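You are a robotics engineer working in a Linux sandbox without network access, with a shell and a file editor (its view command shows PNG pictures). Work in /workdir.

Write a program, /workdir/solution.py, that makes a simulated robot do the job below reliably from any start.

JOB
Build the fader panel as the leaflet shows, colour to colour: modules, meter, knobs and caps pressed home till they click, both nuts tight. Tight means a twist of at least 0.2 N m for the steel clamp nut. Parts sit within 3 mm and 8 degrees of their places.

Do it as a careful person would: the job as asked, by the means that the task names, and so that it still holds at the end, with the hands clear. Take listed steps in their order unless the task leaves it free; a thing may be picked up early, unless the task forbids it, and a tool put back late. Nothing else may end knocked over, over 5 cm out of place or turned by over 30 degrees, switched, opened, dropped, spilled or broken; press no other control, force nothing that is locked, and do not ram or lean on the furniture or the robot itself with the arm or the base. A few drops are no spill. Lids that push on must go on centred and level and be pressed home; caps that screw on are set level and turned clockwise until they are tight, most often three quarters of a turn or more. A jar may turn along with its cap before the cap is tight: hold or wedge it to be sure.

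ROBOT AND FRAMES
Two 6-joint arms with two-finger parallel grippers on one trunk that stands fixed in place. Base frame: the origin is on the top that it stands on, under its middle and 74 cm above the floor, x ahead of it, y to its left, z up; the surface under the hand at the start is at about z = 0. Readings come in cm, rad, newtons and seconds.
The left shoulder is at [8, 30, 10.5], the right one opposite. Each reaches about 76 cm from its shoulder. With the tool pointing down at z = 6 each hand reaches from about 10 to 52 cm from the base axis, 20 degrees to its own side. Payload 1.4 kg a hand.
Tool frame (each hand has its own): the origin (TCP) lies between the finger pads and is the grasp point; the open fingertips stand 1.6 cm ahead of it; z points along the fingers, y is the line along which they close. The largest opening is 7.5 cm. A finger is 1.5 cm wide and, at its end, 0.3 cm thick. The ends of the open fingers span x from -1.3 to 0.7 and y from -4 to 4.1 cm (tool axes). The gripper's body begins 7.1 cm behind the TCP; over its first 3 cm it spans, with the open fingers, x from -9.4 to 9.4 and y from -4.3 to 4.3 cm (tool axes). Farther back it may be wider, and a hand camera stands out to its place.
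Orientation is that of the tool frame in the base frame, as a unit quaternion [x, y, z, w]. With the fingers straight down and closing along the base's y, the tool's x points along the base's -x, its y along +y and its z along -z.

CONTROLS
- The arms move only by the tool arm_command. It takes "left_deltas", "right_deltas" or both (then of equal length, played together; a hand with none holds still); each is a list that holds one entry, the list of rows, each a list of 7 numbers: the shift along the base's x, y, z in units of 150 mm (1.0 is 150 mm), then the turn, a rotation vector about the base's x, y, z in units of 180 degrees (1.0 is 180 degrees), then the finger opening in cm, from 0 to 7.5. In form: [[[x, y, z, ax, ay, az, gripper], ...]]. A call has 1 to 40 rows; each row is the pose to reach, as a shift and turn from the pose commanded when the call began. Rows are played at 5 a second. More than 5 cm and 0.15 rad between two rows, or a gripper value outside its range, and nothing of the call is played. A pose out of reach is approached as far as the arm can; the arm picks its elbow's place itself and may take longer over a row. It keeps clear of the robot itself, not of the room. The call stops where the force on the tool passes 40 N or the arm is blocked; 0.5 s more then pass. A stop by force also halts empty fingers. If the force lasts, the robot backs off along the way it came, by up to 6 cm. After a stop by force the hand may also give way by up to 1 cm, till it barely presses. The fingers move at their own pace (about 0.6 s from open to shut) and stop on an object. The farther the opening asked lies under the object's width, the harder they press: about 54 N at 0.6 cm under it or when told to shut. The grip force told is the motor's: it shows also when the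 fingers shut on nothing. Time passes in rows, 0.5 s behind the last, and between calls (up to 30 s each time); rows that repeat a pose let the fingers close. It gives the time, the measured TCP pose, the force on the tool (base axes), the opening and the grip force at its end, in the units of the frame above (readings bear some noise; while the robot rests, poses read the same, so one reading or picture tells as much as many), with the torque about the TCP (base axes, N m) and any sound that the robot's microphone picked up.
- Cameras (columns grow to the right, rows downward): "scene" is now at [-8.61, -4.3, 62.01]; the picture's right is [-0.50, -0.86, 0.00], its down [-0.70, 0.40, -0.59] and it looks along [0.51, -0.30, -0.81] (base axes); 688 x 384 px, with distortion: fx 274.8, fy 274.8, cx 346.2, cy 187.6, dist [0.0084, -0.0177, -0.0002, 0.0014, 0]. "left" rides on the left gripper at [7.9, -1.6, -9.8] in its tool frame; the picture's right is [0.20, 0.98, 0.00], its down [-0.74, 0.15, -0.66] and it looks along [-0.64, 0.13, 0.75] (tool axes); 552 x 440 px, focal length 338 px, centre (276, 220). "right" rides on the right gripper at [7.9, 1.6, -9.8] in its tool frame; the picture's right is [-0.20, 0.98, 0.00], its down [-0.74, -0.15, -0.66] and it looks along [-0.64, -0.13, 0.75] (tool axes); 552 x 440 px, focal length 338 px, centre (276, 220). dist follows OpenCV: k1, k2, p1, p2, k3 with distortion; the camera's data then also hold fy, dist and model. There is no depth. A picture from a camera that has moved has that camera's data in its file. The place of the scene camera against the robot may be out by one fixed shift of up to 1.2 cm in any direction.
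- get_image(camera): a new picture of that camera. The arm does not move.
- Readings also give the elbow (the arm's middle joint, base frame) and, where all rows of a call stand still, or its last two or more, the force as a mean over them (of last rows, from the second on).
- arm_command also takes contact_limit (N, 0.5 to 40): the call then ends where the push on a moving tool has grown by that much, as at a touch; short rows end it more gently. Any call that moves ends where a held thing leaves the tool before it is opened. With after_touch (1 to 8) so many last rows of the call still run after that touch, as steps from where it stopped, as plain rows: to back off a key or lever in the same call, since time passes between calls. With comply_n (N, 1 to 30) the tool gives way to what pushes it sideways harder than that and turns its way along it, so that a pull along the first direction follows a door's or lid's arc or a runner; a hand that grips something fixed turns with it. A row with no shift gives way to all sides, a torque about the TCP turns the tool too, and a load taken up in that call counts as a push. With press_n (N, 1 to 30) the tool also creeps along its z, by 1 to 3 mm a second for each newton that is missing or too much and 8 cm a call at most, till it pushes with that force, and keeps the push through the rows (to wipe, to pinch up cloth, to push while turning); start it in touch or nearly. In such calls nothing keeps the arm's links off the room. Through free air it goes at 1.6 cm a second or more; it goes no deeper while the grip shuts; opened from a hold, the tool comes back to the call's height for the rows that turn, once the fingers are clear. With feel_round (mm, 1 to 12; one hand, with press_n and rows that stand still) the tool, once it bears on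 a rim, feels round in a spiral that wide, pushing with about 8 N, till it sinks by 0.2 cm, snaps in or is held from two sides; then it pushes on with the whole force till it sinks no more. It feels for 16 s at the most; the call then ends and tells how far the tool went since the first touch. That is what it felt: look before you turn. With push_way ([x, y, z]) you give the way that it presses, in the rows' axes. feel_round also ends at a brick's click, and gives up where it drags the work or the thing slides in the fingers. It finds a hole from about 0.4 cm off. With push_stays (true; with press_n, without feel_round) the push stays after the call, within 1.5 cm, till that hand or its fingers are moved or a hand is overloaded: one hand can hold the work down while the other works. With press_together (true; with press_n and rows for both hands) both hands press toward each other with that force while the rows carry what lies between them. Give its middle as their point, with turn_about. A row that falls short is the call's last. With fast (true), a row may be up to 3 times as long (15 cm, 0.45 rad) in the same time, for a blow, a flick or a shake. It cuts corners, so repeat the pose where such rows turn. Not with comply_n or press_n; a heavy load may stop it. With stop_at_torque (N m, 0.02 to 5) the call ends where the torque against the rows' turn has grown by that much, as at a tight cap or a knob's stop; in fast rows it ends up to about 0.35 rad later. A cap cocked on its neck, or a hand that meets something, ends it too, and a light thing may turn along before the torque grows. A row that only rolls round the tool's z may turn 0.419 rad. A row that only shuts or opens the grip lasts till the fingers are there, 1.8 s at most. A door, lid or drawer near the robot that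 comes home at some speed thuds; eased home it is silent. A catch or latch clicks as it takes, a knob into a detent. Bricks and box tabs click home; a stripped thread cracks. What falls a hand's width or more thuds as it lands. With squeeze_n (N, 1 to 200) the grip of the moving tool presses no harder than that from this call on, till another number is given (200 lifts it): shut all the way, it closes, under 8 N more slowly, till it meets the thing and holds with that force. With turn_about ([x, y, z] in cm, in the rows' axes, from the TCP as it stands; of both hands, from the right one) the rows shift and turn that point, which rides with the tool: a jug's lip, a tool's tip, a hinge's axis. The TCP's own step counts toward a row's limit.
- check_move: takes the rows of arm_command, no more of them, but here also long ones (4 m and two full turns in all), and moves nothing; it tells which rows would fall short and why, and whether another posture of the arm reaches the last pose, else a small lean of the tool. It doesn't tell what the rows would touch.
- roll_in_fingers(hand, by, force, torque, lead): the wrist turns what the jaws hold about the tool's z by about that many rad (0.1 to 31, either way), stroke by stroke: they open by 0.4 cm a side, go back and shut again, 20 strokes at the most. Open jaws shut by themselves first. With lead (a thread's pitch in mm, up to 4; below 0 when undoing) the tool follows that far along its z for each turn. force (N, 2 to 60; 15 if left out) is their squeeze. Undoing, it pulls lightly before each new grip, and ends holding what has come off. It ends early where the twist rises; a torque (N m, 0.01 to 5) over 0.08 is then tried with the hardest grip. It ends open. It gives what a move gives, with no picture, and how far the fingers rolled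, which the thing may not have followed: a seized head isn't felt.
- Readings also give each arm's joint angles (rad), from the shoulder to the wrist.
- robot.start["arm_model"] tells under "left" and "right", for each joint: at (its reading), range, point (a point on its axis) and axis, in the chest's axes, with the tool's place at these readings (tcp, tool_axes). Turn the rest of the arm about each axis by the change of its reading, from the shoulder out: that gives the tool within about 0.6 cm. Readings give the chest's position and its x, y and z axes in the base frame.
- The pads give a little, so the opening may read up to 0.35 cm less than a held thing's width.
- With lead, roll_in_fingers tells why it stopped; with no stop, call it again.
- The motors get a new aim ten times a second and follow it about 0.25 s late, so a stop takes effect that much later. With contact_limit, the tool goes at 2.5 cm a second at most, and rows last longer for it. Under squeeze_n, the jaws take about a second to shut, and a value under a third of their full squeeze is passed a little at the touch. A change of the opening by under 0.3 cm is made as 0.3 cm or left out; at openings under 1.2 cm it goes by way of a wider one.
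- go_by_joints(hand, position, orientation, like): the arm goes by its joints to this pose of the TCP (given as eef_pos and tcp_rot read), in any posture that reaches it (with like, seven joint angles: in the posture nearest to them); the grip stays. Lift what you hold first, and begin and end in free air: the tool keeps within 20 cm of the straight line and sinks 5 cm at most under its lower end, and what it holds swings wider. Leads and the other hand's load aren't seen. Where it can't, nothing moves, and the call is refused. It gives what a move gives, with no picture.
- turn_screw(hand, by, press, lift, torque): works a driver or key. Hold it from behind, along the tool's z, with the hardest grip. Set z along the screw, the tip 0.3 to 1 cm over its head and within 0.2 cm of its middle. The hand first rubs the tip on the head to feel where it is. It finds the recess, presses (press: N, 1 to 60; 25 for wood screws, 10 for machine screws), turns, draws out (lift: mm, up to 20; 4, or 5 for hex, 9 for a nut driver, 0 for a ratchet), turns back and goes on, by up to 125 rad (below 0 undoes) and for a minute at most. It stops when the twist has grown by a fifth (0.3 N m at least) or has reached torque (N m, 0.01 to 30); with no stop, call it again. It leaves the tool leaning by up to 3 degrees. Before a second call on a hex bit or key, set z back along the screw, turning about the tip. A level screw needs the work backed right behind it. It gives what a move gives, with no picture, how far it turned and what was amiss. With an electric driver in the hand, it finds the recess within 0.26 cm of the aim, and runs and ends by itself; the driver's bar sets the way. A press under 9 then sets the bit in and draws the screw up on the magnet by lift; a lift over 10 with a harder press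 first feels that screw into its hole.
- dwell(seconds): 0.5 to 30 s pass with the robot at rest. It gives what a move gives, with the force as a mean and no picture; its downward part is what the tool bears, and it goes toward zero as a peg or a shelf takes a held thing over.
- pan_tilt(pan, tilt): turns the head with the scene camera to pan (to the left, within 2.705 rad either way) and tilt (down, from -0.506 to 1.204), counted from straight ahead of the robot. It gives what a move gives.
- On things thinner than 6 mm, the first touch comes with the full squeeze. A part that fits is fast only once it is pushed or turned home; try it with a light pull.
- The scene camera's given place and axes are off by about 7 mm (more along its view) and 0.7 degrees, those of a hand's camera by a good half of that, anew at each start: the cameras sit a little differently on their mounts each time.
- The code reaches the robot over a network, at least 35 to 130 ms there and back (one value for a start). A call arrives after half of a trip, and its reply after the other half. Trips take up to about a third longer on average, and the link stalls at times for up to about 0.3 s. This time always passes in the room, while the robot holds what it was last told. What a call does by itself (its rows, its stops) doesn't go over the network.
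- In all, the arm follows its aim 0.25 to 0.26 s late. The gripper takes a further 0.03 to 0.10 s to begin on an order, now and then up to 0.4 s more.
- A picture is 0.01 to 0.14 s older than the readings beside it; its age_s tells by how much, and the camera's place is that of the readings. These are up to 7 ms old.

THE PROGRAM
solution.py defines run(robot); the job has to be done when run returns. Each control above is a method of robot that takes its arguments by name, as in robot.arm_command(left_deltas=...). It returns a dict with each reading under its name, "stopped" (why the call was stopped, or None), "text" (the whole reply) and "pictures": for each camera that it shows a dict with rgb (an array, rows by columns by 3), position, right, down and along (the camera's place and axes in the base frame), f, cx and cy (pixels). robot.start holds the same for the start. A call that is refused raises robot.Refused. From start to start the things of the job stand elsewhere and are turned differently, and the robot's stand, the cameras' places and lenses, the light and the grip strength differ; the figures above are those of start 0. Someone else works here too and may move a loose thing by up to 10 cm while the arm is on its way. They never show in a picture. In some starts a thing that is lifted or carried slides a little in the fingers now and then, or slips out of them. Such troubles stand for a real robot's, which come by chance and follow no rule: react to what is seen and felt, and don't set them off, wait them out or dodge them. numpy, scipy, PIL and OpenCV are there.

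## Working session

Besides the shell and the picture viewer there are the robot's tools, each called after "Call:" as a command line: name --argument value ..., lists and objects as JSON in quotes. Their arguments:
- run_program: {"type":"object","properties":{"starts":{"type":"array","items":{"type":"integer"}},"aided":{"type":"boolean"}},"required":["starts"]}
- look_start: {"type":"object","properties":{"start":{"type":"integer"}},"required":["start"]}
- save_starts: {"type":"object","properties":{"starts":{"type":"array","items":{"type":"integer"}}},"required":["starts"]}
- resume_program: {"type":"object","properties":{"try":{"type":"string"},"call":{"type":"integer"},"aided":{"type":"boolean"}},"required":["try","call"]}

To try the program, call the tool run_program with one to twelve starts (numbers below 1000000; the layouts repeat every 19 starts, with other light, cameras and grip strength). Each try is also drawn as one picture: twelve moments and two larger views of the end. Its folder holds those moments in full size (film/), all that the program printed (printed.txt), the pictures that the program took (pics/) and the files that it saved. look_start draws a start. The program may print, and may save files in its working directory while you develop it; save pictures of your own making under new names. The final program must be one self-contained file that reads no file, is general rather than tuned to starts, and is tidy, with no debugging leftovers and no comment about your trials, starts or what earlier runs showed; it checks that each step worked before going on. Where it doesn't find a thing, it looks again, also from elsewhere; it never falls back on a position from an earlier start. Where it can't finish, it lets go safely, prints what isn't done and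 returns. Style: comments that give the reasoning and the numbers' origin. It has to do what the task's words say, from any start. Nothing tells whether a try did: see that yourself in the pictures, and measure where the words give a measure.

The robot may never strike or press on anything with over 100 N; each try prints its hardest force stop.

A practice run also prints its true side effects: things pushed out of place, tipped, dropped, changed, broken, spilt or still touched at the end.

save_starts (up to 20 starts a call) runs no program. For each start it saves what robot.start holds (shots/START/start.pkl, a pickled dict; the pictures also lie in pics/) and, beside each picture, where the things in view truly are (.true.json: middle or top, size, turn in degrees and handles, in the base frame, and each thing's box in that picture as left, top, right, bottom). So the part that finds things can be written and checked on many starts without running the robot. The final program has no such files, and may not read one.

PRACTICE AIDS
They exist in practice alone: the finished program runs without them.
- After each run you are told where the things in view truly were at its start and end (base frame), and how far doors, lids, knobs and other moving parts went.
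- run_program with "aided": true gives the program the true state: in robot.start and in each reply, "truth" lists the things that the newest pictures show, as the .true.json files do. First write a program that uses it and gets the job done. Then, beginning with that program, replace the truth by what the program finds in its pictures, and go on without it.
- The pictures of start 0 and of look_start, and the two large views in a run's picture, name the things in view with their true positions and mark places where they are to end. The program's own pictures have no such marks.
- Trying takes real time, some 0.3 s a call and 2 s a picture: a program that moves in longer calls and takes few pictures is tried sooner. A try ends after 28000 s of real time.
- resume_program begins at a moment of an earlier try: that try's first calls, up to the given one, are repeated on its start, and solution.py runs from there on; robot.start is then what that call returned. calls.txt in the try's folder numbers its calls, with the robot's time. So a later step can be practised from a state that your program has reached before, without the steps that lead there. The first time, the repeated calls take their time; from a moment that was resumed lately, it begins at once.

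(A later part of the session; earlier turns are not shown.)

```bash
cd /workdir; cat src/c_models.py
```

```text
from b_vision import *

# ---------------------------------------------------------------------------
# The things of the job. Sizes are triangulated from hand camera pictures.
# Each frame has its origin in the middle of the thing's underside, z up.
# ---------------------------------------------------------------------------

COLOURS = ("red", "yellow", "blue", "green")  # the bays, from left (+y) to right
MAT = 1.0  # top of the parts board over the table
DECK = 4.37  # top of the console over the table
BAY_FLOOR = 1.95
MODULE_SEAT = 2.055  # a module hangs by its face plate, just clear of the floor
BAY_Y = {colour: (1.5 - i) * 4.2 for i, colour in enumerate(COLOURS)}
PLATE = 2.68  # top of a module's face plate
POST_X = {"knob": 5.3, "fader cap": -2.59, "keycap": -6.72}
STUD_X, STUD_Y, STUD_TOP = 8.3, 9.7, 7.12
METER_X, METER_Y = -2.0, -13.3


def console_shape():
    """Origin on the table under the middle of the four bays; the studs are towards +x."""
    s = Shape(0.5)
    s.box(-10.19, 10.19, -17.19, 11.19, MAT, DECK)
    s.solids = [box_solid((x0, -17.19, MAT), (x1, 11.19, DECK)) for x0, x1 in ((-10.19, -7.57), (7.57, 10.19))]
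    walls = [11.19]
    for colour, y in BAY_Y.items():
        s.pocket(-7.57, 7.57, y - 1.87, y + 1.87, DECK)
        s.patch(-1.02, 5.02, y - 0.42, y + 0.42, BAY_FLOOR, "yellow", weight=0.5)
        s.patch(-9.97, -8.85, y - 1.71, y + 1.71, DECK, colour)
        walls += [y + 1.87, y - 1.87]
    walls.append(-17.19)
    s.solids += [box_solid((-10.19, a, MAT), (10.19, b, DECK)) for a, b in zip(walls[1::2], walls[::2])]
    s.pocket(METER_X - 3.37, METER_X + 3.37, METER_Y - 2.37, METER_Y + 2.37, DECK)
    for side in (1, -1):
        s.shaft(STUD_X, side * STUD_Y, DECK, STUD_TOP - 0.2, 0.295, weight=0.5)
    return s


def leaflet_shape():
    """The side edges of the leaflet, which is 42 cm wide and leans back by 25 degrees behind the board."""
    s, R = Shape(0.7), rotation(25 * DEG * EY)
    for side in (1, -1):
        foot = np.array([22.5, side * 21, 0])
        s.line(foot + 1.5 * R[:, 2], foot + 27 * R[:, 2], -R[:, 0], side * EY)
    return s


def module_shape(colour):
    s = Shape(0.4)
    s.box(-8.58, 8.58, -2.035, 2.035, PLATE - 0.31, PLATE, colour="light", edges="tb")
    s.box(-7.45, 7.45, -1.78, 1.78, 0, PLATE - 0.31, edges="sb", weight=0.5)
    s.box(0.65, 2.56, -1.27, 1.27, PLATE, 4.11, colour=colour)
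    x = POST_X["fader cap"]
    s.patch(x - 2.57, x + 2.57, -0.16, 0.16, PLATE, "dark")
    s.step = 0.25
    s.box(x - 0.7, x + 0.7, -0.405, 0.405, PLATE, 2.73, colour="dark", edges="tb")
    s.box(x - 0.375, x + 0.375, -0.145, 0.145, 2.73, 3.57, edges="t", weight=0.3)
    x = POST_X["keycap"]
    s.box(x - 0.712, x + 0.712, -0.712, 0.712, PLATE, 2.73, colour="dark", edges="tb")
    s.box(x - 0.241, x + 0.241, -0.241, 0.241, 2.73, 3.425, colour=colour, edges="ts")
    x = POST_X["knob"]
    s.ring(x, 0, 2.87, 0.56, weight=0.5)
    s.shaft(x, 0, 2.87, 3.7, 0.295, weight=0.3)
    return s


def meter_shape(colour=None):
    s = Shape(0.4)
    s.box(-3.6, 3.6, -2.58, 2.58, 1.91, 3.49, round_by=0.19)
    s.box(-3.26, 3.26, -2.26, 2.26, 0, 1.91, edges="sb")
    s.patch(-0.9, 2.89, -2.207, 2.207, 3.49, "light")
    s.step = 0.2
    s.disc(-2.1, 0, 3.49, 0.36, "light")
    return s


def bar_shape(colour=None):
    s = Shape(0.5)
    s.box(-1.0, 1.0, -10.79, 10.79, 0, 0.88)
    s.step = 0.2
    for side in (1, -1):
        s.disc(0, side * STUD_Y, 0.88, 0.34, "dark")
    return s


def gripper_solids(opening):
    """What the hand camera sees of fingers and gripper, in the tool's frame."""
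    tip = [(0.78, -0.08, 1.45), (0.78, 0.3, 1.45), (-0.55, -0.08, 1.4), (-0.55, 0.3, 1.4)]
    knee = [(0.78, 0.76, -1.38), (0.78, 0.05, -1.38), (-2.9, 0.05, -1.38), (-1, 0.76, -1.38)]
    base = [(0.78, 2.45, -5), (0.78, 2.45, -7), (0.78, 0.25, -7), (-7, 0.25, -6), (-7, 0.25, -7), (-3, 2.45, -7)]
    solids = [box_solid((-5, -7, -9), (0.85, 7, -6.4))]
    for side in (1, -1):
        solids += [Solid((np.array(part) + (0, opening / 2, 0)) * (1, side, 1)) for part in (tip + knee, knee + base)]
    return solids


def finger_shape(hand, opening):
    """The edges of the fingers that the hand camera sees clearly; it sits off to one side."""
    s = Shape(0.25)
    near = 1 if hand == "right" else -1
    for side in (1, -1):
        out = side * EY

        def edge(a, b, face1, face2):
            a, b = ((np.array(p) + (0, opening / 2, 0)) * (1, side, 1) for p in (a, b))
            s.line(a, b, unit(face1), unit(face2))

        edge((0.73, 0.277, 1.4), (0.73, 0.735, -1.38), EX, out + 0.2 * EZ - 0.4 * EX)
        edge((0.73, 0.735, -1.38), (0.73, 2.3, -5.09), EX, out + 0.5 * EZ - 0.4 * EX)
        if side != near or opening > 4:
            edge((-0.54, -0.056, 1.4), (-5.2, 0.23, -4), -out, EZ - EX)
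            edge((0.73, -0.056, 1.4), (-0.54, -0.056, 1.4), -out, EZ)
        elif opening < 2.2:
            edge((0.73, -0.056, 1.4), (0.73, 0.28, -5.2), EX, -out)
    return s


def knob_shape(colour):
    s = Shape(0.2)
    s.shaft(0, 0, 0.88, 1.55, 0.793, colour)
    s.shaft(0, 0, 0.02, 0.88, 0.79)
    s.ring(0, 0, 1.55, 0.793, outline=colour)
    s.ring(0, 0, 0.02, 0.79, up=-EZ)
    s.disc(0, 0, 0, 0.31, None, up=-EZ, weight=0.2)
    point, along, out = s.round_points(0, 0, 0.88, 0.793)
    s.add(point, along, out, out, EZ, crease=colour, weight=3)
    return s


def fader_shape(colour):
    s = Shape(0.2)
    s.box(-1.191, 1.191, -0.684, 0.684, 0.01, 1.28, colour=colour)
    s.patch(-0.1, 0.1, -0.656, 0.656, 1.32, "light")
    return s


def key_shape(colour):
    s = Shape(0.2)
    s.box(-0.931, 0.931, -0.931, 0.931, 0.02, 1.065, colour=colour)
    s.patch(-0.559, 0.559, -0.559, 0.559, 1.115, "light")
    return s


def nut_shape(colour=None):
    """A knurled head on a collar. Its faces mirror the room, but the chamfer is lighter than both."""
    s = Shape(0.22)
    s.shaft(0, 0, 0.36, 1.146, 1.27, weight=0.5)
    s.shaft(0, 0, 0, 0.36, 0.75, weight=0.3)
    s.solids.append(Solid(s.solids[0].corners * (0.95, 0.95, 1) + 0.154 * EZ))
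    for face, rim, up in ((1.3, 1.146, EZ), (0.36, 0.45, -EZ)):
        s.ring(0, 0, face, 1.22, up, weight=2, crease="dark", side=up)
        point, along, out = s.round_points(0, 0, rim, 1.255)
        s.add(point, along, out, out, -up, crease="dark", weight=2, side=up)
        # Seen from the other side, this end lies in the nut's shadow.
        s.ring(0, 0, face, 1.255, up, weight=0.5, side=-up)
    s.ring(0, 0, 0, 0.75, -EZ, weight=0.5, side=EZ)
    s.ring(0, 0, 0, 0.72, -EZ, weight=1.5, side=-EZ)
    s.disc(0, 0, 1.3, 0.318, None)
    s.disc(0, 0, 0, 0.318, None, up=-EZ)
    return s


class Kind:
    """A sort of part.

    mark    its point that is easy to spot in a picture
    turns   in how many ways, round its z, it is the same; round ones get 24
    rests   its other ways of lying on a level, as turns from upright
    grips   (middle, closing direction, width) for the fingers
    bite    how far past that middle the fingertips may go
    seat    its height over the table when it is home
    brim    the height at which it meets its recess or post
    foot    half the length and width of what has to fit there
    play    how far off that may be set down
    """

    def __init__(self, name, shape_of, mark, turns, rests, grips, bite, seat, brim, foot, play):
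        self.name, self.mark, self.turns = name, np.array(mark, float), turns
        self.shapes = {colour: shape_of(colour) for colour in COLOURS + (None,)}
        self.corners = np.concatenate([s.corners for s in self.shapes[None].solids])
        self.middle = (self.corners.min(axis=0) + self.corners.max(axis=0)) / 2
        self.small = bool(np.ptp(self.corners, axis=0).max() < 3)
        self.limit = 0.55 if self.small else 0.4  # of the doubt with which it is still taken for found
        self.rests = [np.eye(3)] + [rotation(v) for v in rests]
        self.grips = [(np.array(p, float), axis, width) for p, axis, width in grips]
        self.bite, self.seat, self.brim, self.play = bite, seat, brim, play
        self.feet = np.array([(x, y, 0) for x in (foot[0], -foot[0]) for y in (foot[1], -foot[1])], float)
        # Points all over it, for tests of clearance.
        points = np.r_[self.corners, self.shapes[None].point]
        self.points = points[np.unique(np.rint(points / 0.9), axis=0, return_index=True)[1]]
        self.spins = np.array([turn(2 * np.pi * k / turns * EZ) for k in range(turns)])

    def plain(self, T):
        """Of the like poses of a round part, the one with y level."""
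        if self.turns < 24:
            return T
        z = T[:3, 2]
        y = unit(np.cross(EZ, z) if abs(z[2]) < 0.99 else np.cross(z, EX))
        R = np.c_[np.cross(y, z), y, z]
        return pose(apply(T, self.middle) - R @ self.middle, R)


def round_grips(z, width):
    return [((0, 0, z), rotation(k * np.pi / 12 * EZ) @ EY, width) for k in range(12)]


SIDE_X, SIDE_Y, OVER = np.pi / 2 * EX, np.pi / 2 * EY, np.pi * EY
PANEL = MODULE_SEAT + PLATE
MODULE = Kind("module", module_shape, (1.6, 0, 3.7), 1, [1.47 * EX, -1.47 * EX],
              [((1.6, 0, 3.45), EY, 2.55), ((1.6, 0, 3.45), EX, 1.92)],
              0.5, MODULE_SEAT, DECK, (7.45, 1.78), 0.1)
METER = Kind("meter", meter_shape, (1.0, 0, 3.49), 1, [], [((0, 0, 2.7), EY, 5.16)],
             0.5, 2.52, DECK, (3.26, 2.26), 0.1)
BAR = Kind("clamp bar", bar_shape, (0, STUD_Y, 0.88), 2, [],
           [((0, y, 0.44), EX, 2.0) for y in (0, 1.5, -1.5)], 0.25, PANEL, STUD_TOP, (0, STUD_Y), 0.07)
NUT = Kind("nut", nut_shape, (0, 0, 1.3), 24, [SIDE_Y, OVER],
           round_grips(0.8, 2.52) + [((0, 0, 0.65), EZ, 1.3)], 0.9, PANEL + 0.88, STUD_TOP, (0, 0), 0.07)
KNOB = Kind("knob", knob_shape, (0, 0, 1.22), 24, [SIDE_Y, OVER],
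            round_grips(0.83, 1.6) + [((0, 0, 0.83), EZ, 1.66)], 0.9, 4.98, 5.82, (0, 0), 0.06)
FADER = Kind("fader cap", fader_shape, (0, 0, 0.65), 2, [SIDE_X, SIDE_Y, OVER],
             [((0, 0, 0.65), axis, width) for axis, width in ((EY, 1.4), (EX, 2.4), (EZ, 1.3))],
             0.9, 4.92, 5.65, (0.6, 0.3), 0.08)
KEY = Kind("keycap", key_shape, (0, 0, 0.55), 4, [SIDE_Y, OVER],
           [((0, 0, 0.55), axis, width) for axis, width in ((EY, 1.9), (EX, 1.9), (EZ, 1.1))],
           0.9, 4.94, 5.5, (0.4, 0.4), 0.055)
CAPS = (KNOB, FADER, KEY)
NUT_OVER = pose(1.66 * EZ, rotation(OVER))  # turns a nut over and leaves its head where it is
CONSOLE = console_shape()

# (kind, colour, x, y in the console's frame), step by step as the leaflet shows them.
STEPS = [[(MODULE, colour, 0, y) for colour, y in BAY_Y.items()],
         [(METER, None, METER_X, METER_Y)],
         [(BAR, None, STUD_X, 0)],
         [(NUT, None, STUD_X, y) for y in (STUD_Y, -STUD_Y)],
         *([(kind, colour, POST_X[kind.name], y) for colour, y in BAY_Y.items()] for kind in CAPS)]
```

```bash
cd /workdir; cat src/f_find.py
```

```text
from e_space import *

# ---------------------------------------------------------------------------
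# Finding the parts in pictures.
# ---------------------------------------------------------------------------

# Hue as (log R/G, log B/G) less that of the grey table, measured on the parts.
HUES = {"red": (0.93, -0.05), "yellow": (0.21, -1.09), "green": (-0.61, -0.43), "blue": (-0.39, 0.55)}
BOARD_HUE = np.array([-0.17, 0.22])
# The share of each hue that other things have too: the board's wooden edge and its blue top.
DULL = {"red": 0.15, "yellow": 0.3, "green": 0.1, "blue": 0.4}
BLOCKS = 1.8  # the bar is laid out on two little blocks
LEVELS = (0.0, MAT, BLOCKS, DECK, PANEL)  # on which things come to lie


class Thing:
    """A part and where it is. doubt (about 0 to 1) tells how badly pictures and model agreed."""

    def __init__(self, kind, colour, T, flat=True):
        self.kind, self.colour, self.pose, self.flat = kind, colour, T, flat
        self.level = min(LEVELS, key=lambda z: abs(z - apply(T, kind.corners)[:, 2].min()))
        self.shape = kind.shapes[colour]
        self.doubt, self.seated = 0.0, False
        self.views = []

    def __str__(self):
        return f"{self.colour} {self.kind.name}" if self.colour else self.kind.name

    @property
    def middle(self):
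        return apply(self.pose, self.kind.middle)

    @property
    def solids(self):
        return [solid.moved(self.pose) for solid in self.shape.solids]

    def copy(self):
        other = Thing(self.kind, self.colour, self.pose, self.flat)
        other.level = self.level
        return other

    def rested(self):
        """The pose without the little tilt and lift that a fit leaves."""
        up, T = self.pose[2, :3], self.pose
        if self.flat and (self.kind.small or self.upright):
            exact = np.eye(3)[np.argmax(np.abs(up))] * np.sign(up)
            if self.kind.turns == 24 and abs(up[2]) < 0.7:
                exact = unit(up * (1, 1, 0))
            R = T[:3, :3] @ rotation(np.cross(exact, up))
            T = pose(self.middle - R @ self.kind.middle, R)
        lift = apply(T, self.kind.corners)[:, 2].min() - self.level
        return shifted(T, -lift * EZ) if self.kind.small or abs(lift) < 0.35 else T

    @property
    def upright(self):
        return self.pose[2, 2] > 0.9

    def parallax(self, *views):
        """The angle between two views of it, or 0 unless both are from near by."""
        sights = [view.camera[:3, 3] - self.middle for view in views]
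        return angle_between(*sights) * (np.linalg.norm(sights, axis=1).max() < 28)

    @property
    def sure(self):
        """Which way a lying cap points shows only when it is seen from two sides."""
        if self.kind not in CAPS or self.upright and self.flat and self.doubt < 0.25:
            return True
        return any(self.parallax(a, b) > 0.7 for a, b in itertools.combinations(self.views, 2))


def chroma(rgb):
    logs = np.log(rgb + 4)
    return logs[..., ::2] - logs[..., 1:2]


def tint(picture, colour, window=np.s_[:, :]):
    """For each pixel, from 0 for the background to 1 for the colour of a part."""
    hue = np.array(HUES[colour], np.float32)
    c = (chroma(picture.soft[window]) - picture.cast.astype(np.float32)) / (hue @ hue)
    along, across = c @ hue, np.abs(c @ (hue[::-1] * np.float32((1, -1))))
    return np.clip((np.minimum(along, 3 * (along - 2 * across)) - DULL[colour]) / (0.85 - DULL[colour]), 0, 1)


def blobs(mask, least, most=np.inf):
    """(centre, area, outline) in pixels of the mask's patches, their holes filled."""
    found = []
    for contour in cv2.findContours(mask.astype(np.uint8), cv2.RETR_CCOMP, cv2.CHAIN_APPROX_SIMPLE)[0]:
        area = -cv2.contourArea(contour, oriented=True)
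        if area >= 0 and least <= area + 2 * np.sqrt(area) + 1 <= most:
            hull = cv2.convexHull(contour)
            m = cv2.moments(hull)
            centre = np.array([m["m10"], m["m01"]]) / m["m00"] if m["m00"] else hull[:, 0].mean(axis=0)
            found.append((centre, area + 2 * np.sqrt(area) + 1, hull[:, 0].astype(float)))
    return found


def spots(picture, sign, least, most):
    """Middles of compact patches of least to most cm2, lighter (sign 1) or darker than all round them."""
    grey, found = picture.soft.mean(axis=2), []
    for level in np.geomspace(max(8, grey.min()), grey.max(), 18)[1:-1]:
        for centre, area, hull in blobs(sign * grey > sign * level, 3 + 25 * least, 1000 * most):
            size = area * (np.linalg.norm(picture.on_level(centre, 2) - picture.camera[:3, 3]) / picture.focal[0]) ** 2
            if least < size < most and np.ptp(hull, axis=0).max() < 2.2 * np.sqrt(area):
                found.append(centre)
    # A true spot stands out at more than one level.
    kept = []
    for centre in found:
        near = [c for c in found if np.abs(c - centre).max() < 3]
        if len(near) > 1 and not any(np.abs(c - centre).max() < 4 for c in kept):
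            kept.append(np.mean(near, axis=0))
    return kept


def agreement(picture, shape, poses):
    """A quick, rough measure of how well each of many poses puts the shape on edges."""
    some = np.flatnonzero(shape.face1.any(axis=1))
    some = some[np.unique(np.linspace(0, len(some) - 1, 150).astype(int))]
    T = inverse(picture.camera) @ poses
    R = T[:, :3, :3].transpose(0, 2, 1)
    point = shape.point[some] @ R + T[:, None, :3, 3]
    first, second, side = ((vector[some] @ R * point).sum(2) for vector in (shape.face1, shape.face2, shape.side))
    seen = (np.minimum(first, second) < 0) & (side <= 0)
    uv = picture.project(point)
    u, v = np.moveaxis(unit(picture.project(point + 0.01 * shape.along[some] @ R) - uv), 2, 0)
    cos, sin = np.moveaxis(picture.sample(uv, picture.edge_field), 2, 0)
    weight = seen * picture.inside(uv) * shape.weight[some]
    return (weight * (cos * (v * v - u * u) - sin * 2 * u * v - 0.2)).sum(1)


def misfit(picture, thing, T):
    """The area (cm2) in which the picture's colour belies that the thing is at T."""
    centre = apply(T, thing.kind.mark)
    scale = apply(inverse(picture.camera), centre)[2] / picture.focal[0]
    low = np.maximum(picture.pixel(centre) - 1.9 / scale, 0).astype(int)
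    high = np.maximum(picture.pixel(centre) + 1.9 / scale, low + 2).astype(int)
    window = np.s_[low[1]:high[1], low[0]:high[0]]
    seen, light = tint(picture, thing.colour, window), picture.soft[window].max(axis=2)
    if seen.size == 0 or seen.max() < 0.5:
        return 3.0
    eye = apply(inverse(T), picture.camera[:3, 3])[2]
    coats = sorted(thing.shape.paint, key=lambda coat: -abs(coat[0][:, 2].mean() - eye))
    canvas = np.zeros((3 * seen.shape[0], 3 * seen.shape[1]), np.uint8)
    for corners, coat in coats:
        hull = cv2.convexHull(np.rint((picture.pixel(apply(T, corners)) - low) * 48 + 16).astype(np.int32))
        cv2.fillConvexPoly(canvas, hull, 255 * (coat == thing.colour), cv2.LINE_8, 4)
    drawn = cv2.GaussianBlur(cv2.resize(canvas, seen.shape[::-1], interpolation=cv2.INTER_AREA) / 255, (0, 0), 1.1)
    # A face in shadow may lose its colour, and blur spreads the white of a mark.
    lit = np.clip(light / np.percentile(light[seen >= 0.5], 85), 0.3, 1) ** 2
    wrong = np.maximum(seen - drawn - 0.3, 0) + lit * np.maximum(drawn - cv2.dilate(seen, None) - 0.2, 0)
    return float(wrong.sum() * scale ** 2 / 0.7)


def patches(picture, colour, known=()):
    """Blobs of a colour, less those of the known (corners, colour) pairs."""
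    mask = (tint(picture, colour) > 0.5).astype(np.uint8)
    margin = 0.35 * np.array(list(itertools.product((-1, 1), repeat=3)))
    for corners, coat in known:
        local = apply(inverse(picture.camera), (corners[:, None] + margin).reshape(-1, 3))
        if coat == colour and local[:, 2].min() > 2:
            cv2.fillConvexPoly(mask, cv2.convexHull(picture.project(local).astype(np.int32)), 0)
    # The white line across a fader cap must not cut its blob in two.
    size = 2 * int(0.17 * picture.focal[0] / picture.camera[2, 3]) + 5
    mask = cv2.morphologyEx(cv2.morphologyEx(mask, cv2.MORPH_OPEN, np.ones((2, 2))), cv2.MORPH_CLOSE,
                            cv2.getStructuringElement(cv2.MORPH_ELLIPSE, (size, size)))
    return blobs(mask, 15)


def find_console(picture):
    """The console's pose from a picture of the scene camera, or None. Any blob may be one of its colour tabs."""
    picture.cast = np.median(chroma(picture.soft[picture.height // 3::4, ::4]), axis=(0, 1))
    turns, guesses = turned(np.eye(3), 120), []
    for colour in COLOURS:
        for centre, _, _ in blobs(tint(picture, colour) > 0.4, 12, 400):
            poses = pose(picture.on_level(centre, DECK) - turns @ (-9.4, BAY_Y[colour], DECK), turns)
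            score = agreement(picture, CONSOLE, poses)
            guesses.append((score.max(), poses[np.argmax(score)]))
    back, fits = inverse(picture.camera), []
    for _, T in sorted(guesses, key=lambda guess: -guess[0])[:6]:
        fits.append(Fit(picture, CONSOLE, back @ T, spread(back @ T, 0.7, np.array([0.7, 0.7, 2.5]) * DEG)))
    best = max(fits, key=lambda fit: fit.support * (fit.count > 100), default=None)
    if best is None or best.support < 0.4:
        return None
    T = picture.camera @ best.T
    return flat_pose(*picture.on_level(picture.pixel(apply(T, DECK * EZ)), DECK)[:2], 0, yaw_of(T))


def find_leaflet(picture, console):
    """The y bounds, in the console's frame, of all places of the leaflet that the picture allows."""
    middles = np.arange(-15, 9, 0.25)
    score = agreement(picture, leaflet_shape(), console @ pose(np.outer(middles, EY)))
    likely = middles[score > score.max() - 1]
    return likely.min() - 22.3, likely.max() + 22.3


class Bench:
    """The table with all that is known to be on it."""

    GRID = np.array([(x, y, 0) for x in np.arange(-33, 24, 2.5) for y in np.arange(-50, 52, 2.5)], float)
    AROUND = np.array([(0, 0, 0), EX, EY, -EX, -EY])
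    TUMBLED = Rotation.random(700, random_state=0).as_matrix()

    def __init__(self, console, leaflet):
        self.console, self.leaflet, self.room = console, leaflet, room_solids(console, leaflet)
        self.frame = CONSOLE.moved(console)
        self.things, self.leads, self.casts = [], [], {}
        self.built = CONSOLE  # with the parts that are home, in the console's frame
        self.blocks = []  # the space in which the bar's blocks stand
        self.last_seen = {}
        cells = apply(console, self.GRID)
        cells[:, 2] = self.ground(cells) + 1
        self.cells = cells[np.all([s.clearance(cells) > 0.5 for s in self.room[2:] + self.frame.solids], axis=0)]

    def solids(self, but=None):
        return self.frame.solids + [s for t in self.things if t is not but for s in t.solids]

    def seat(self, thing, T):
        """Notes that a thing is home, or with None that it isn't after all."""
        self.things = [t for t in self.things if t is not thing] + [thing] * (T is not None)
        thing.pose, thing.seated, thing.views = T, T is not None, []
        self.rebuild()

    def rebuild(self):
        # A nut's height is what has to be measured, so it only counts as hiding things.
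        shapes = [(t.kind, t.shape.moved(inverse(self.console) @ t.pose)) for t in self.things if t.seated]
        self.built = Shape.joined([CONSOLE] + [shape for kind, shape in shapes if kind is not NUT])
        self.built.solids += [solid for kind, shape in shapes if kind is NUT for solid in shape.solids]

    def ground(self, points):
        """The height of table or board under points."""
        x, y, _ = np.moveaxis(apply(inverse(self.console), points), -1, 0)
        return MAT * ((x > BOARD[0]) & (x < BOARD[1]) & (y > BOARD[2]) & (y < BOARD[3]))

    def levels(self, picture, pixel, height):
        """The surfaces on which a thing may lie if this pixel shows a point that far above it."""
        found = [z for z in (0.0, MAT) if z in self.ground(picture.on_level(pixel, z + height) + 0.8 * self.AROUND)]
        for z in (DECK, PANEL):
            x, y, _ = apply(inverse(self.console), picture.on_level(pixel, z + height))
            if abs(x) < 10.5 and abs(y + 3) < 14.5:
                found.append(z)
        return found

    def balance(self, picture):
        """Takes the picture's colour cast from the bare table and board."""
        points = apply(self.console, self.GRID)
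        points[:, 2] = self.ground(points)
        points = points[picture.shows(points + 0.3 * EZ, self.room[2:] + self.solids())]
        if len(points) > 12:
            hues = chroma(picture.sample(picture.pixel(points)[None])[0])
            self.casts[picture.name] = np.median(hues - np.outer(points[:, 2] / MAT, BOARD_HUE), axis=0)
        picture.cast = self.casts.get(picture.name, np.zeros(2))

    def screens(self, picture, but=None):
        """The known solids, in the camera's frame."""
        back = inverse(picture.camera)
        return [solid.moved(back) for solid in self.room[1:2] + self.solids(but)]

    def judge(self, picture, thing, screens, shift=0.3, twist=8 * DEG):
        """Fits a thing to a picture, which sets its pose and doubt; False if too little of it is in view."""
        back, sight = inverse(picture.camera), thing.middle - picture.camera[:3, 3]
        distance, tilt = np.linalg.norm(sight), (0.5 if thing.flat else 12) * DEG
        height = max(0.12 if thing.flat else 0.2, 0.006 * distance)
        covariance = spread(back @ pose(thing.middle), (shift, shift, height), (tilt, tilt, twist))
        fit = Fit(picture, thing.shape, back @ thing.rested(), covariance, screens)
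        if fit.count < max(15, 0.35 * len(Edges(picture, thing.shape, fit.T, anywhere=True))):
            return False
        thing.pose, thing.fit = thing.kind.plain(picture.camera @ fit.T), fit
        # Of two that fit alike, the more usual way of lying is to win.
        over = thing.kind is not NUT and thing.pose[2, 2] < -0.5
        rarity = 0.2 if not thing.flat else 0 if thing.upright else 0.18 if over else 0.06
        thing.doubt = 1 - fit.support + 0.01 * fit.strain ** 2 + rarity
        if thing.kind in CAPS:
            thing.doubt += misfit(picture, thing, thing.pose) - 0.4 * (1 - fit.support)
        if distance > 22:
            # From afar, the level that it lies on tells more about its distance than its size does.
            sunk = thing.pose[2, 3] - thing.rested()[2, 3]
            thing.pose = shifted(thing.pose, -sight * sunk / min(sight[2], -0.3 * distance))
        if thing.kind.small and thing.level <= MAT:
            thing.doubt += min(0.3, 0.5 * self.absurdity(thing))
        return True

    def absurdity(self, thing):
        """By how much (cm), beyond the usual error, a small part is in the board or lacks its support."""
        board = self.room[1]
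        if thing.level == MAT:
            beyond = board.clearance(thing.middle * (1, 1, 0))
            return max(0.0, beyond - 0.2) + 0.3 * (not thing.flat)
        gap_ = board.clearance(apply(thing.pose, thing.shape.point)).min()
        return max(0.0, -gap_ - 0.2) + max(0.0, gap_ - 0.4) * (not thing.flat)

    def identify(self, picture, pixel, kinds, colour, screens):
        """Things, the likeliest first, whose mark the pixel may show: upright, lying or leaning."""
        found = []
        for stage, enough in enumerate((0.22, 0.3, 0)):
            for kind in kinds:
                steps = 48 if kind.small else 180
                groups = ([turned(np.eye(3), 1 if kind.turns == 24 else steps)],
                          [turned(R, steps) for R in kind.rests[1:]], [self.TUMBLED] * kind.small)[stage]
                for turns in groups:
                    for T in self.guesses(picture, pixel, kind, colour, turns, 1 + (stage > 0)):
                        thing = Thing(kind, colour, T, flat=stage < 2)
                        if self.judge(picture, thing, screens, 0.2, (5 if kind.small else 2) * DEG):
                            found.append(thing)
            found.sort(key=lambda t: t.doubt)
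            if found and found[0].doubt < enough:
                break
        return found

    def guesses(self, picture, pixel, kind, colour, turns, count):
        """The best few poses with one of these rotations, on each surface that may be meant."""
        marks = turns @ kind.mark
        if kind is NUT:
            # Its mark is that end of its hole which faces the camera.
            marks[turns[:, :, 2] @ (picture.on_level(pixel, 0) - picture.camera[:3, 3]) > 0] = 0
        heights = marks[:, 2] - (kind.corners @ turns[:, 2].T).min(axis=0)
        # A blob's middle is not quite the mark.
        jitter = np.r_[[(0, 0, 0)], 0.3 * turned(np.eye(3), 6)[:, 0]][:7 if len(turns) < 100 else 1]
        for level in [BLOCKS] * (kind is BAR) + self.levels(picture, pixel, heights.mean()):
            origins = picture.on_level(pixel, level + heights) - marks
            poses = pose(origins + jitter[:, None], turns).reshape(-1, 4, 4)
            score = agreement(picture, kind.shapes[colour], poses)
            for _ in range(count):
                if score.max() > -np.inf:
                    best = poses[np.argmax(score)]
                    score[poses[:, :3, 2] @ best[:3, 2] > 0.8] = -np.inf
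                    yield best

    # -- Keeping track --------------------------------------------------------

    def all_of(self, kind, colour=None):
        return sorted((t for t in self.things if t.kind is kind and t.colour == colour), key=lambda t: t.doubt)

    def forget(self, thing):
        self.things.remove(thing)
        self.last_seen[thing.kind, thing.colour] = thing.middle

    def loose(self):
        return [thing for thing in self.things if not thing.seated]

    def clear_view(self, picture, points, but=None, far=48):
        """Whether points on the table are near and in plain sight."""
        return (np.linalg.norm(points[0] - picture.camera[:3, 3]) < far
                and picture.shows(points, self.room[1:] + self.solids(but)).all())

    def notice(self, picture):
        """Brings what is known up to date with a picture."""
        self.balance(picture)
        self.leads = [lead for lead in self.leads
                      if not self.clear_view(picture, lead[0] + 0.5 * EZ + 1.5 * self.AROUND, far=25)]
        for thing in [t for t in self.things if not t.seated and t.kind not in CAPS]:
            self.check(picture, thing)
        for colour in COLOURS:
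            if not self.all_of(MODULE, colour):
                self.seek(picture, [centre for centre, _, _ in patches(picture, colour, self.frame.paint)], MODULE, colour)
        if not self.all_of(METER):
            self.seek(picture, spots(picture, 1, 8, 35), METER)
        enough = self.all_of(BAR) and sum(nut.doubt < 0.25 for nut in self.all_of(NUT)) >= 2
        dots = [] if enough else spots(picture, -1, 0.08, 0.6)
        if not self.all_of(BAR):
            self.seek(picture, dots, BAR)
        for colour in COLOURS:
            self.notice_caps(picture, colour)
        self.seek(picture, dots, NUT)
        for nut in self.all_of(NUT):
            if picture in nut.views and nut.flat and abs(nut.pose[2, 2]) > 0.9:
                self.tell_way_up(picture, nut)
        # Two things can't be in one place. A cap's colour is better proof than a nut's edges.
        kept = []
        for thing in sorted(self.things, key=lambda t: (t.kind.small, t.kind is NUT, picture not in t.views, t.doubt)):
            if thing.seated or not any(np.linalg.norm(thing.middle - t.middle) < (1.9 if thing.kind is NUT else 1.15)
                                       or min(s.clearance(thing.middle) for s in t.solids) < 0 for t in kept):
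                kept.append(thing)
        self.things = kept

    def check(self, picture, thing):
        """Follows a known thing, or forgets it if the picture shows that it is gone."""
        core = apply(thing.pose, (thing.kind.middle + thing.kind.mark) / 2)
        if np.linalg.norm(core - picture.camera[:3, 3]) > 42 or not picture.inside(picture.pixel(core), -60):
            return
        trial = thing.copy()
        # A nut that stands on its rim mirrors the board, and so shows fewer edges.
        plain = thing.flat and (thing.kind is not NUT or abs(thing.pose[2, 2]) > 0.7)
        if self.judge(picture, trial, self.screens(picture, thing), 0.35, (8 if thing.kind.small else 1.5) * DEG):
            if trial.doubt < (0.4 if plain else 0.65):
                thing.pose, thing.doubt, thing.fit = trial.pose, trial.doubt, trial.fit
                thing.views = [picture]
            elif (thing.kind.small or trial.doubt > thing.kind.limit + 0.1) and self.clear_view(picture, core[None] + EZ, thing):
                self.forget(thing)

    def tell_way_up(self, picture, nut):
        """Upside down, a nut's outline fits nearly as well, but its hole is out of place."""
        def merit(thing):
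            in_hole = np.linalg.norm(thing.shape.point[thing.fit.edges.index, :2], axis=1) < 0.35
            return thing.fit.support + 0.5 * thing.fit.found[in_hole].sum() / max(in_hole.sum(), 1)

        other = nut.copy()
        other.pose = nut.pose @ NUT_OVER
        if self.judge(picture, other, self.screens(picture, nut)) and merit(other) > merit(nut) + 0.05:
            nut.pose, nut.doubt, nut.fit = other.pose, other.doubt, other.fit

    def seek(self, picture, pixels, kind, colour=None):
        """Adds the things of a kind whose mark is at one of the pixels."""
        for pixel in pixels:
            point = picture.on_level(pixel, kind.mark[2])
            if not self.clear_view(picture, point[None] + 0.3 * EZ):
                continue
            found = self.identify(picture, pixel, [kind], colour, self.screens(picture))
            if not found or found[0].doubt > kind.limit + 0.1:
                continue
            thing = found[0]
            near = np.linalg.norm(point - picture.camera[:3, 3]) < 25
            if thing.doubt > (kind.limit - 0.07 if near else 0.33):
                self.leads += [(thing.middle, colour or kind)] * (not near)
                continue
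            thing.views = [picture]
            self.things.append(thing)
            if kind is BAR and thing.level == BLOCKS and not self.blocks:
                self.blocks = [box_solid((-1.3, -11, -BLOCKS), (1.3, 11, -0.1)).moved(thing.rested())]
            if kind is not NUT:
                # Its markings may have been taken for small parts before.
                self.things = [t for t in self.things if t.seated or not t.kind.small or not t.views
                               or t.views[0].shows(t.middle[None], thing.solids)[0]]
                return

    def notice_caps(self, picture, colour):
        known = self.frame.paint + [(apply(t.pose, corners), coat) for t in self.things
                                    if t.seated or t.kind is MODULE for corners, coat in t.shape.paint]
        loose = [t for t in self.things if t.kind in CAPS and t.colour == colour and not t.seated]
        for centre, area, outline in patches(picture, colour, known):
            point = picture.on_level(centre, 1.5)
            scale = apply(inverse(picture.camera), point)[2] / picture.focal[0]
            old = next((t for t in loose if np.linalg.norm(picture.pixel(t.middle) - centre) * scale < 1.3), None)
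            if old:
                loose.remove(old)
            if not 0.3 < area * scale ** 2 < 16 or not picture.shows(point[None], self.room[2:], 0.3)[0]:
                continue
            rim = picture.on_level(outline + 3 * unit(outline - centre), 2.5)
            # To tell what it is takes all of its outline; to follow it, most of that will do.
            whole = picture.shows(rim, self.room[2:]).mean() > (0.65 if old else 0.99) and scale * picture.focal[0] < 45
            if not (whole and self.weigh(picture, centre, colour, old)) and not old and scale * picture.focal[0] < 60:
                self.leads.append((point, colour))
        for thing in loose:
            if self.clear_view(picture, thing.middle + 0.7 * EZ + 0.8 * self.AROUND, thing, 40):
                self.forget(thing)

    def weigh(self, picture, pixel, colour, old):
        """Decides what cap a blob is, by this picture and the earlier ones of it."""
        screens = self.screens(picture, old)
        found, views = [], [picture]
        if old:
            trial = old.copy()
            if self.judge(picture, trial, screens, 0.35):
                found = [trial]
                if np.linalg.norm(trial.middle - old.middle) < 1.0:
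                    views += sorted(old.views, key=lambda view: -old.parallax(view, picture))[:2]
        if not (found and old.sure and found[0].doubt < 0.25):
            found = sorted(found + self.identify(picture, pixel, CAPS, colour, screens), key=lambda t: t.doubt)[:5]
            for thing in found:
                doubts, weights = [thing.doubt], [np.linalg.norm(thing.middle - picture.camera[:3, 3]) ** -2]
                for view in views[1:]:
                    trial = thing.copy()
                    doubts.append(min(0.8, trial.doubt) if self.judge(view, trial, self.screens(view, old)) else 0.5)
                    weights.append(np.linalg.norm(thing.middle - view.camera[:3, 3]) ** -2)
                thing.doubt = np.average(doubts, weights=weights)
        best = min(found, key=lambda t: t.doubt, default=None)
        if best is None or best.doubt > best.kind.limit:
            return False
        if old:
            old.__dict__.update(best.__dict__)
        else:
            self.things.append(best)
        (old or best).views = views
        return True
```

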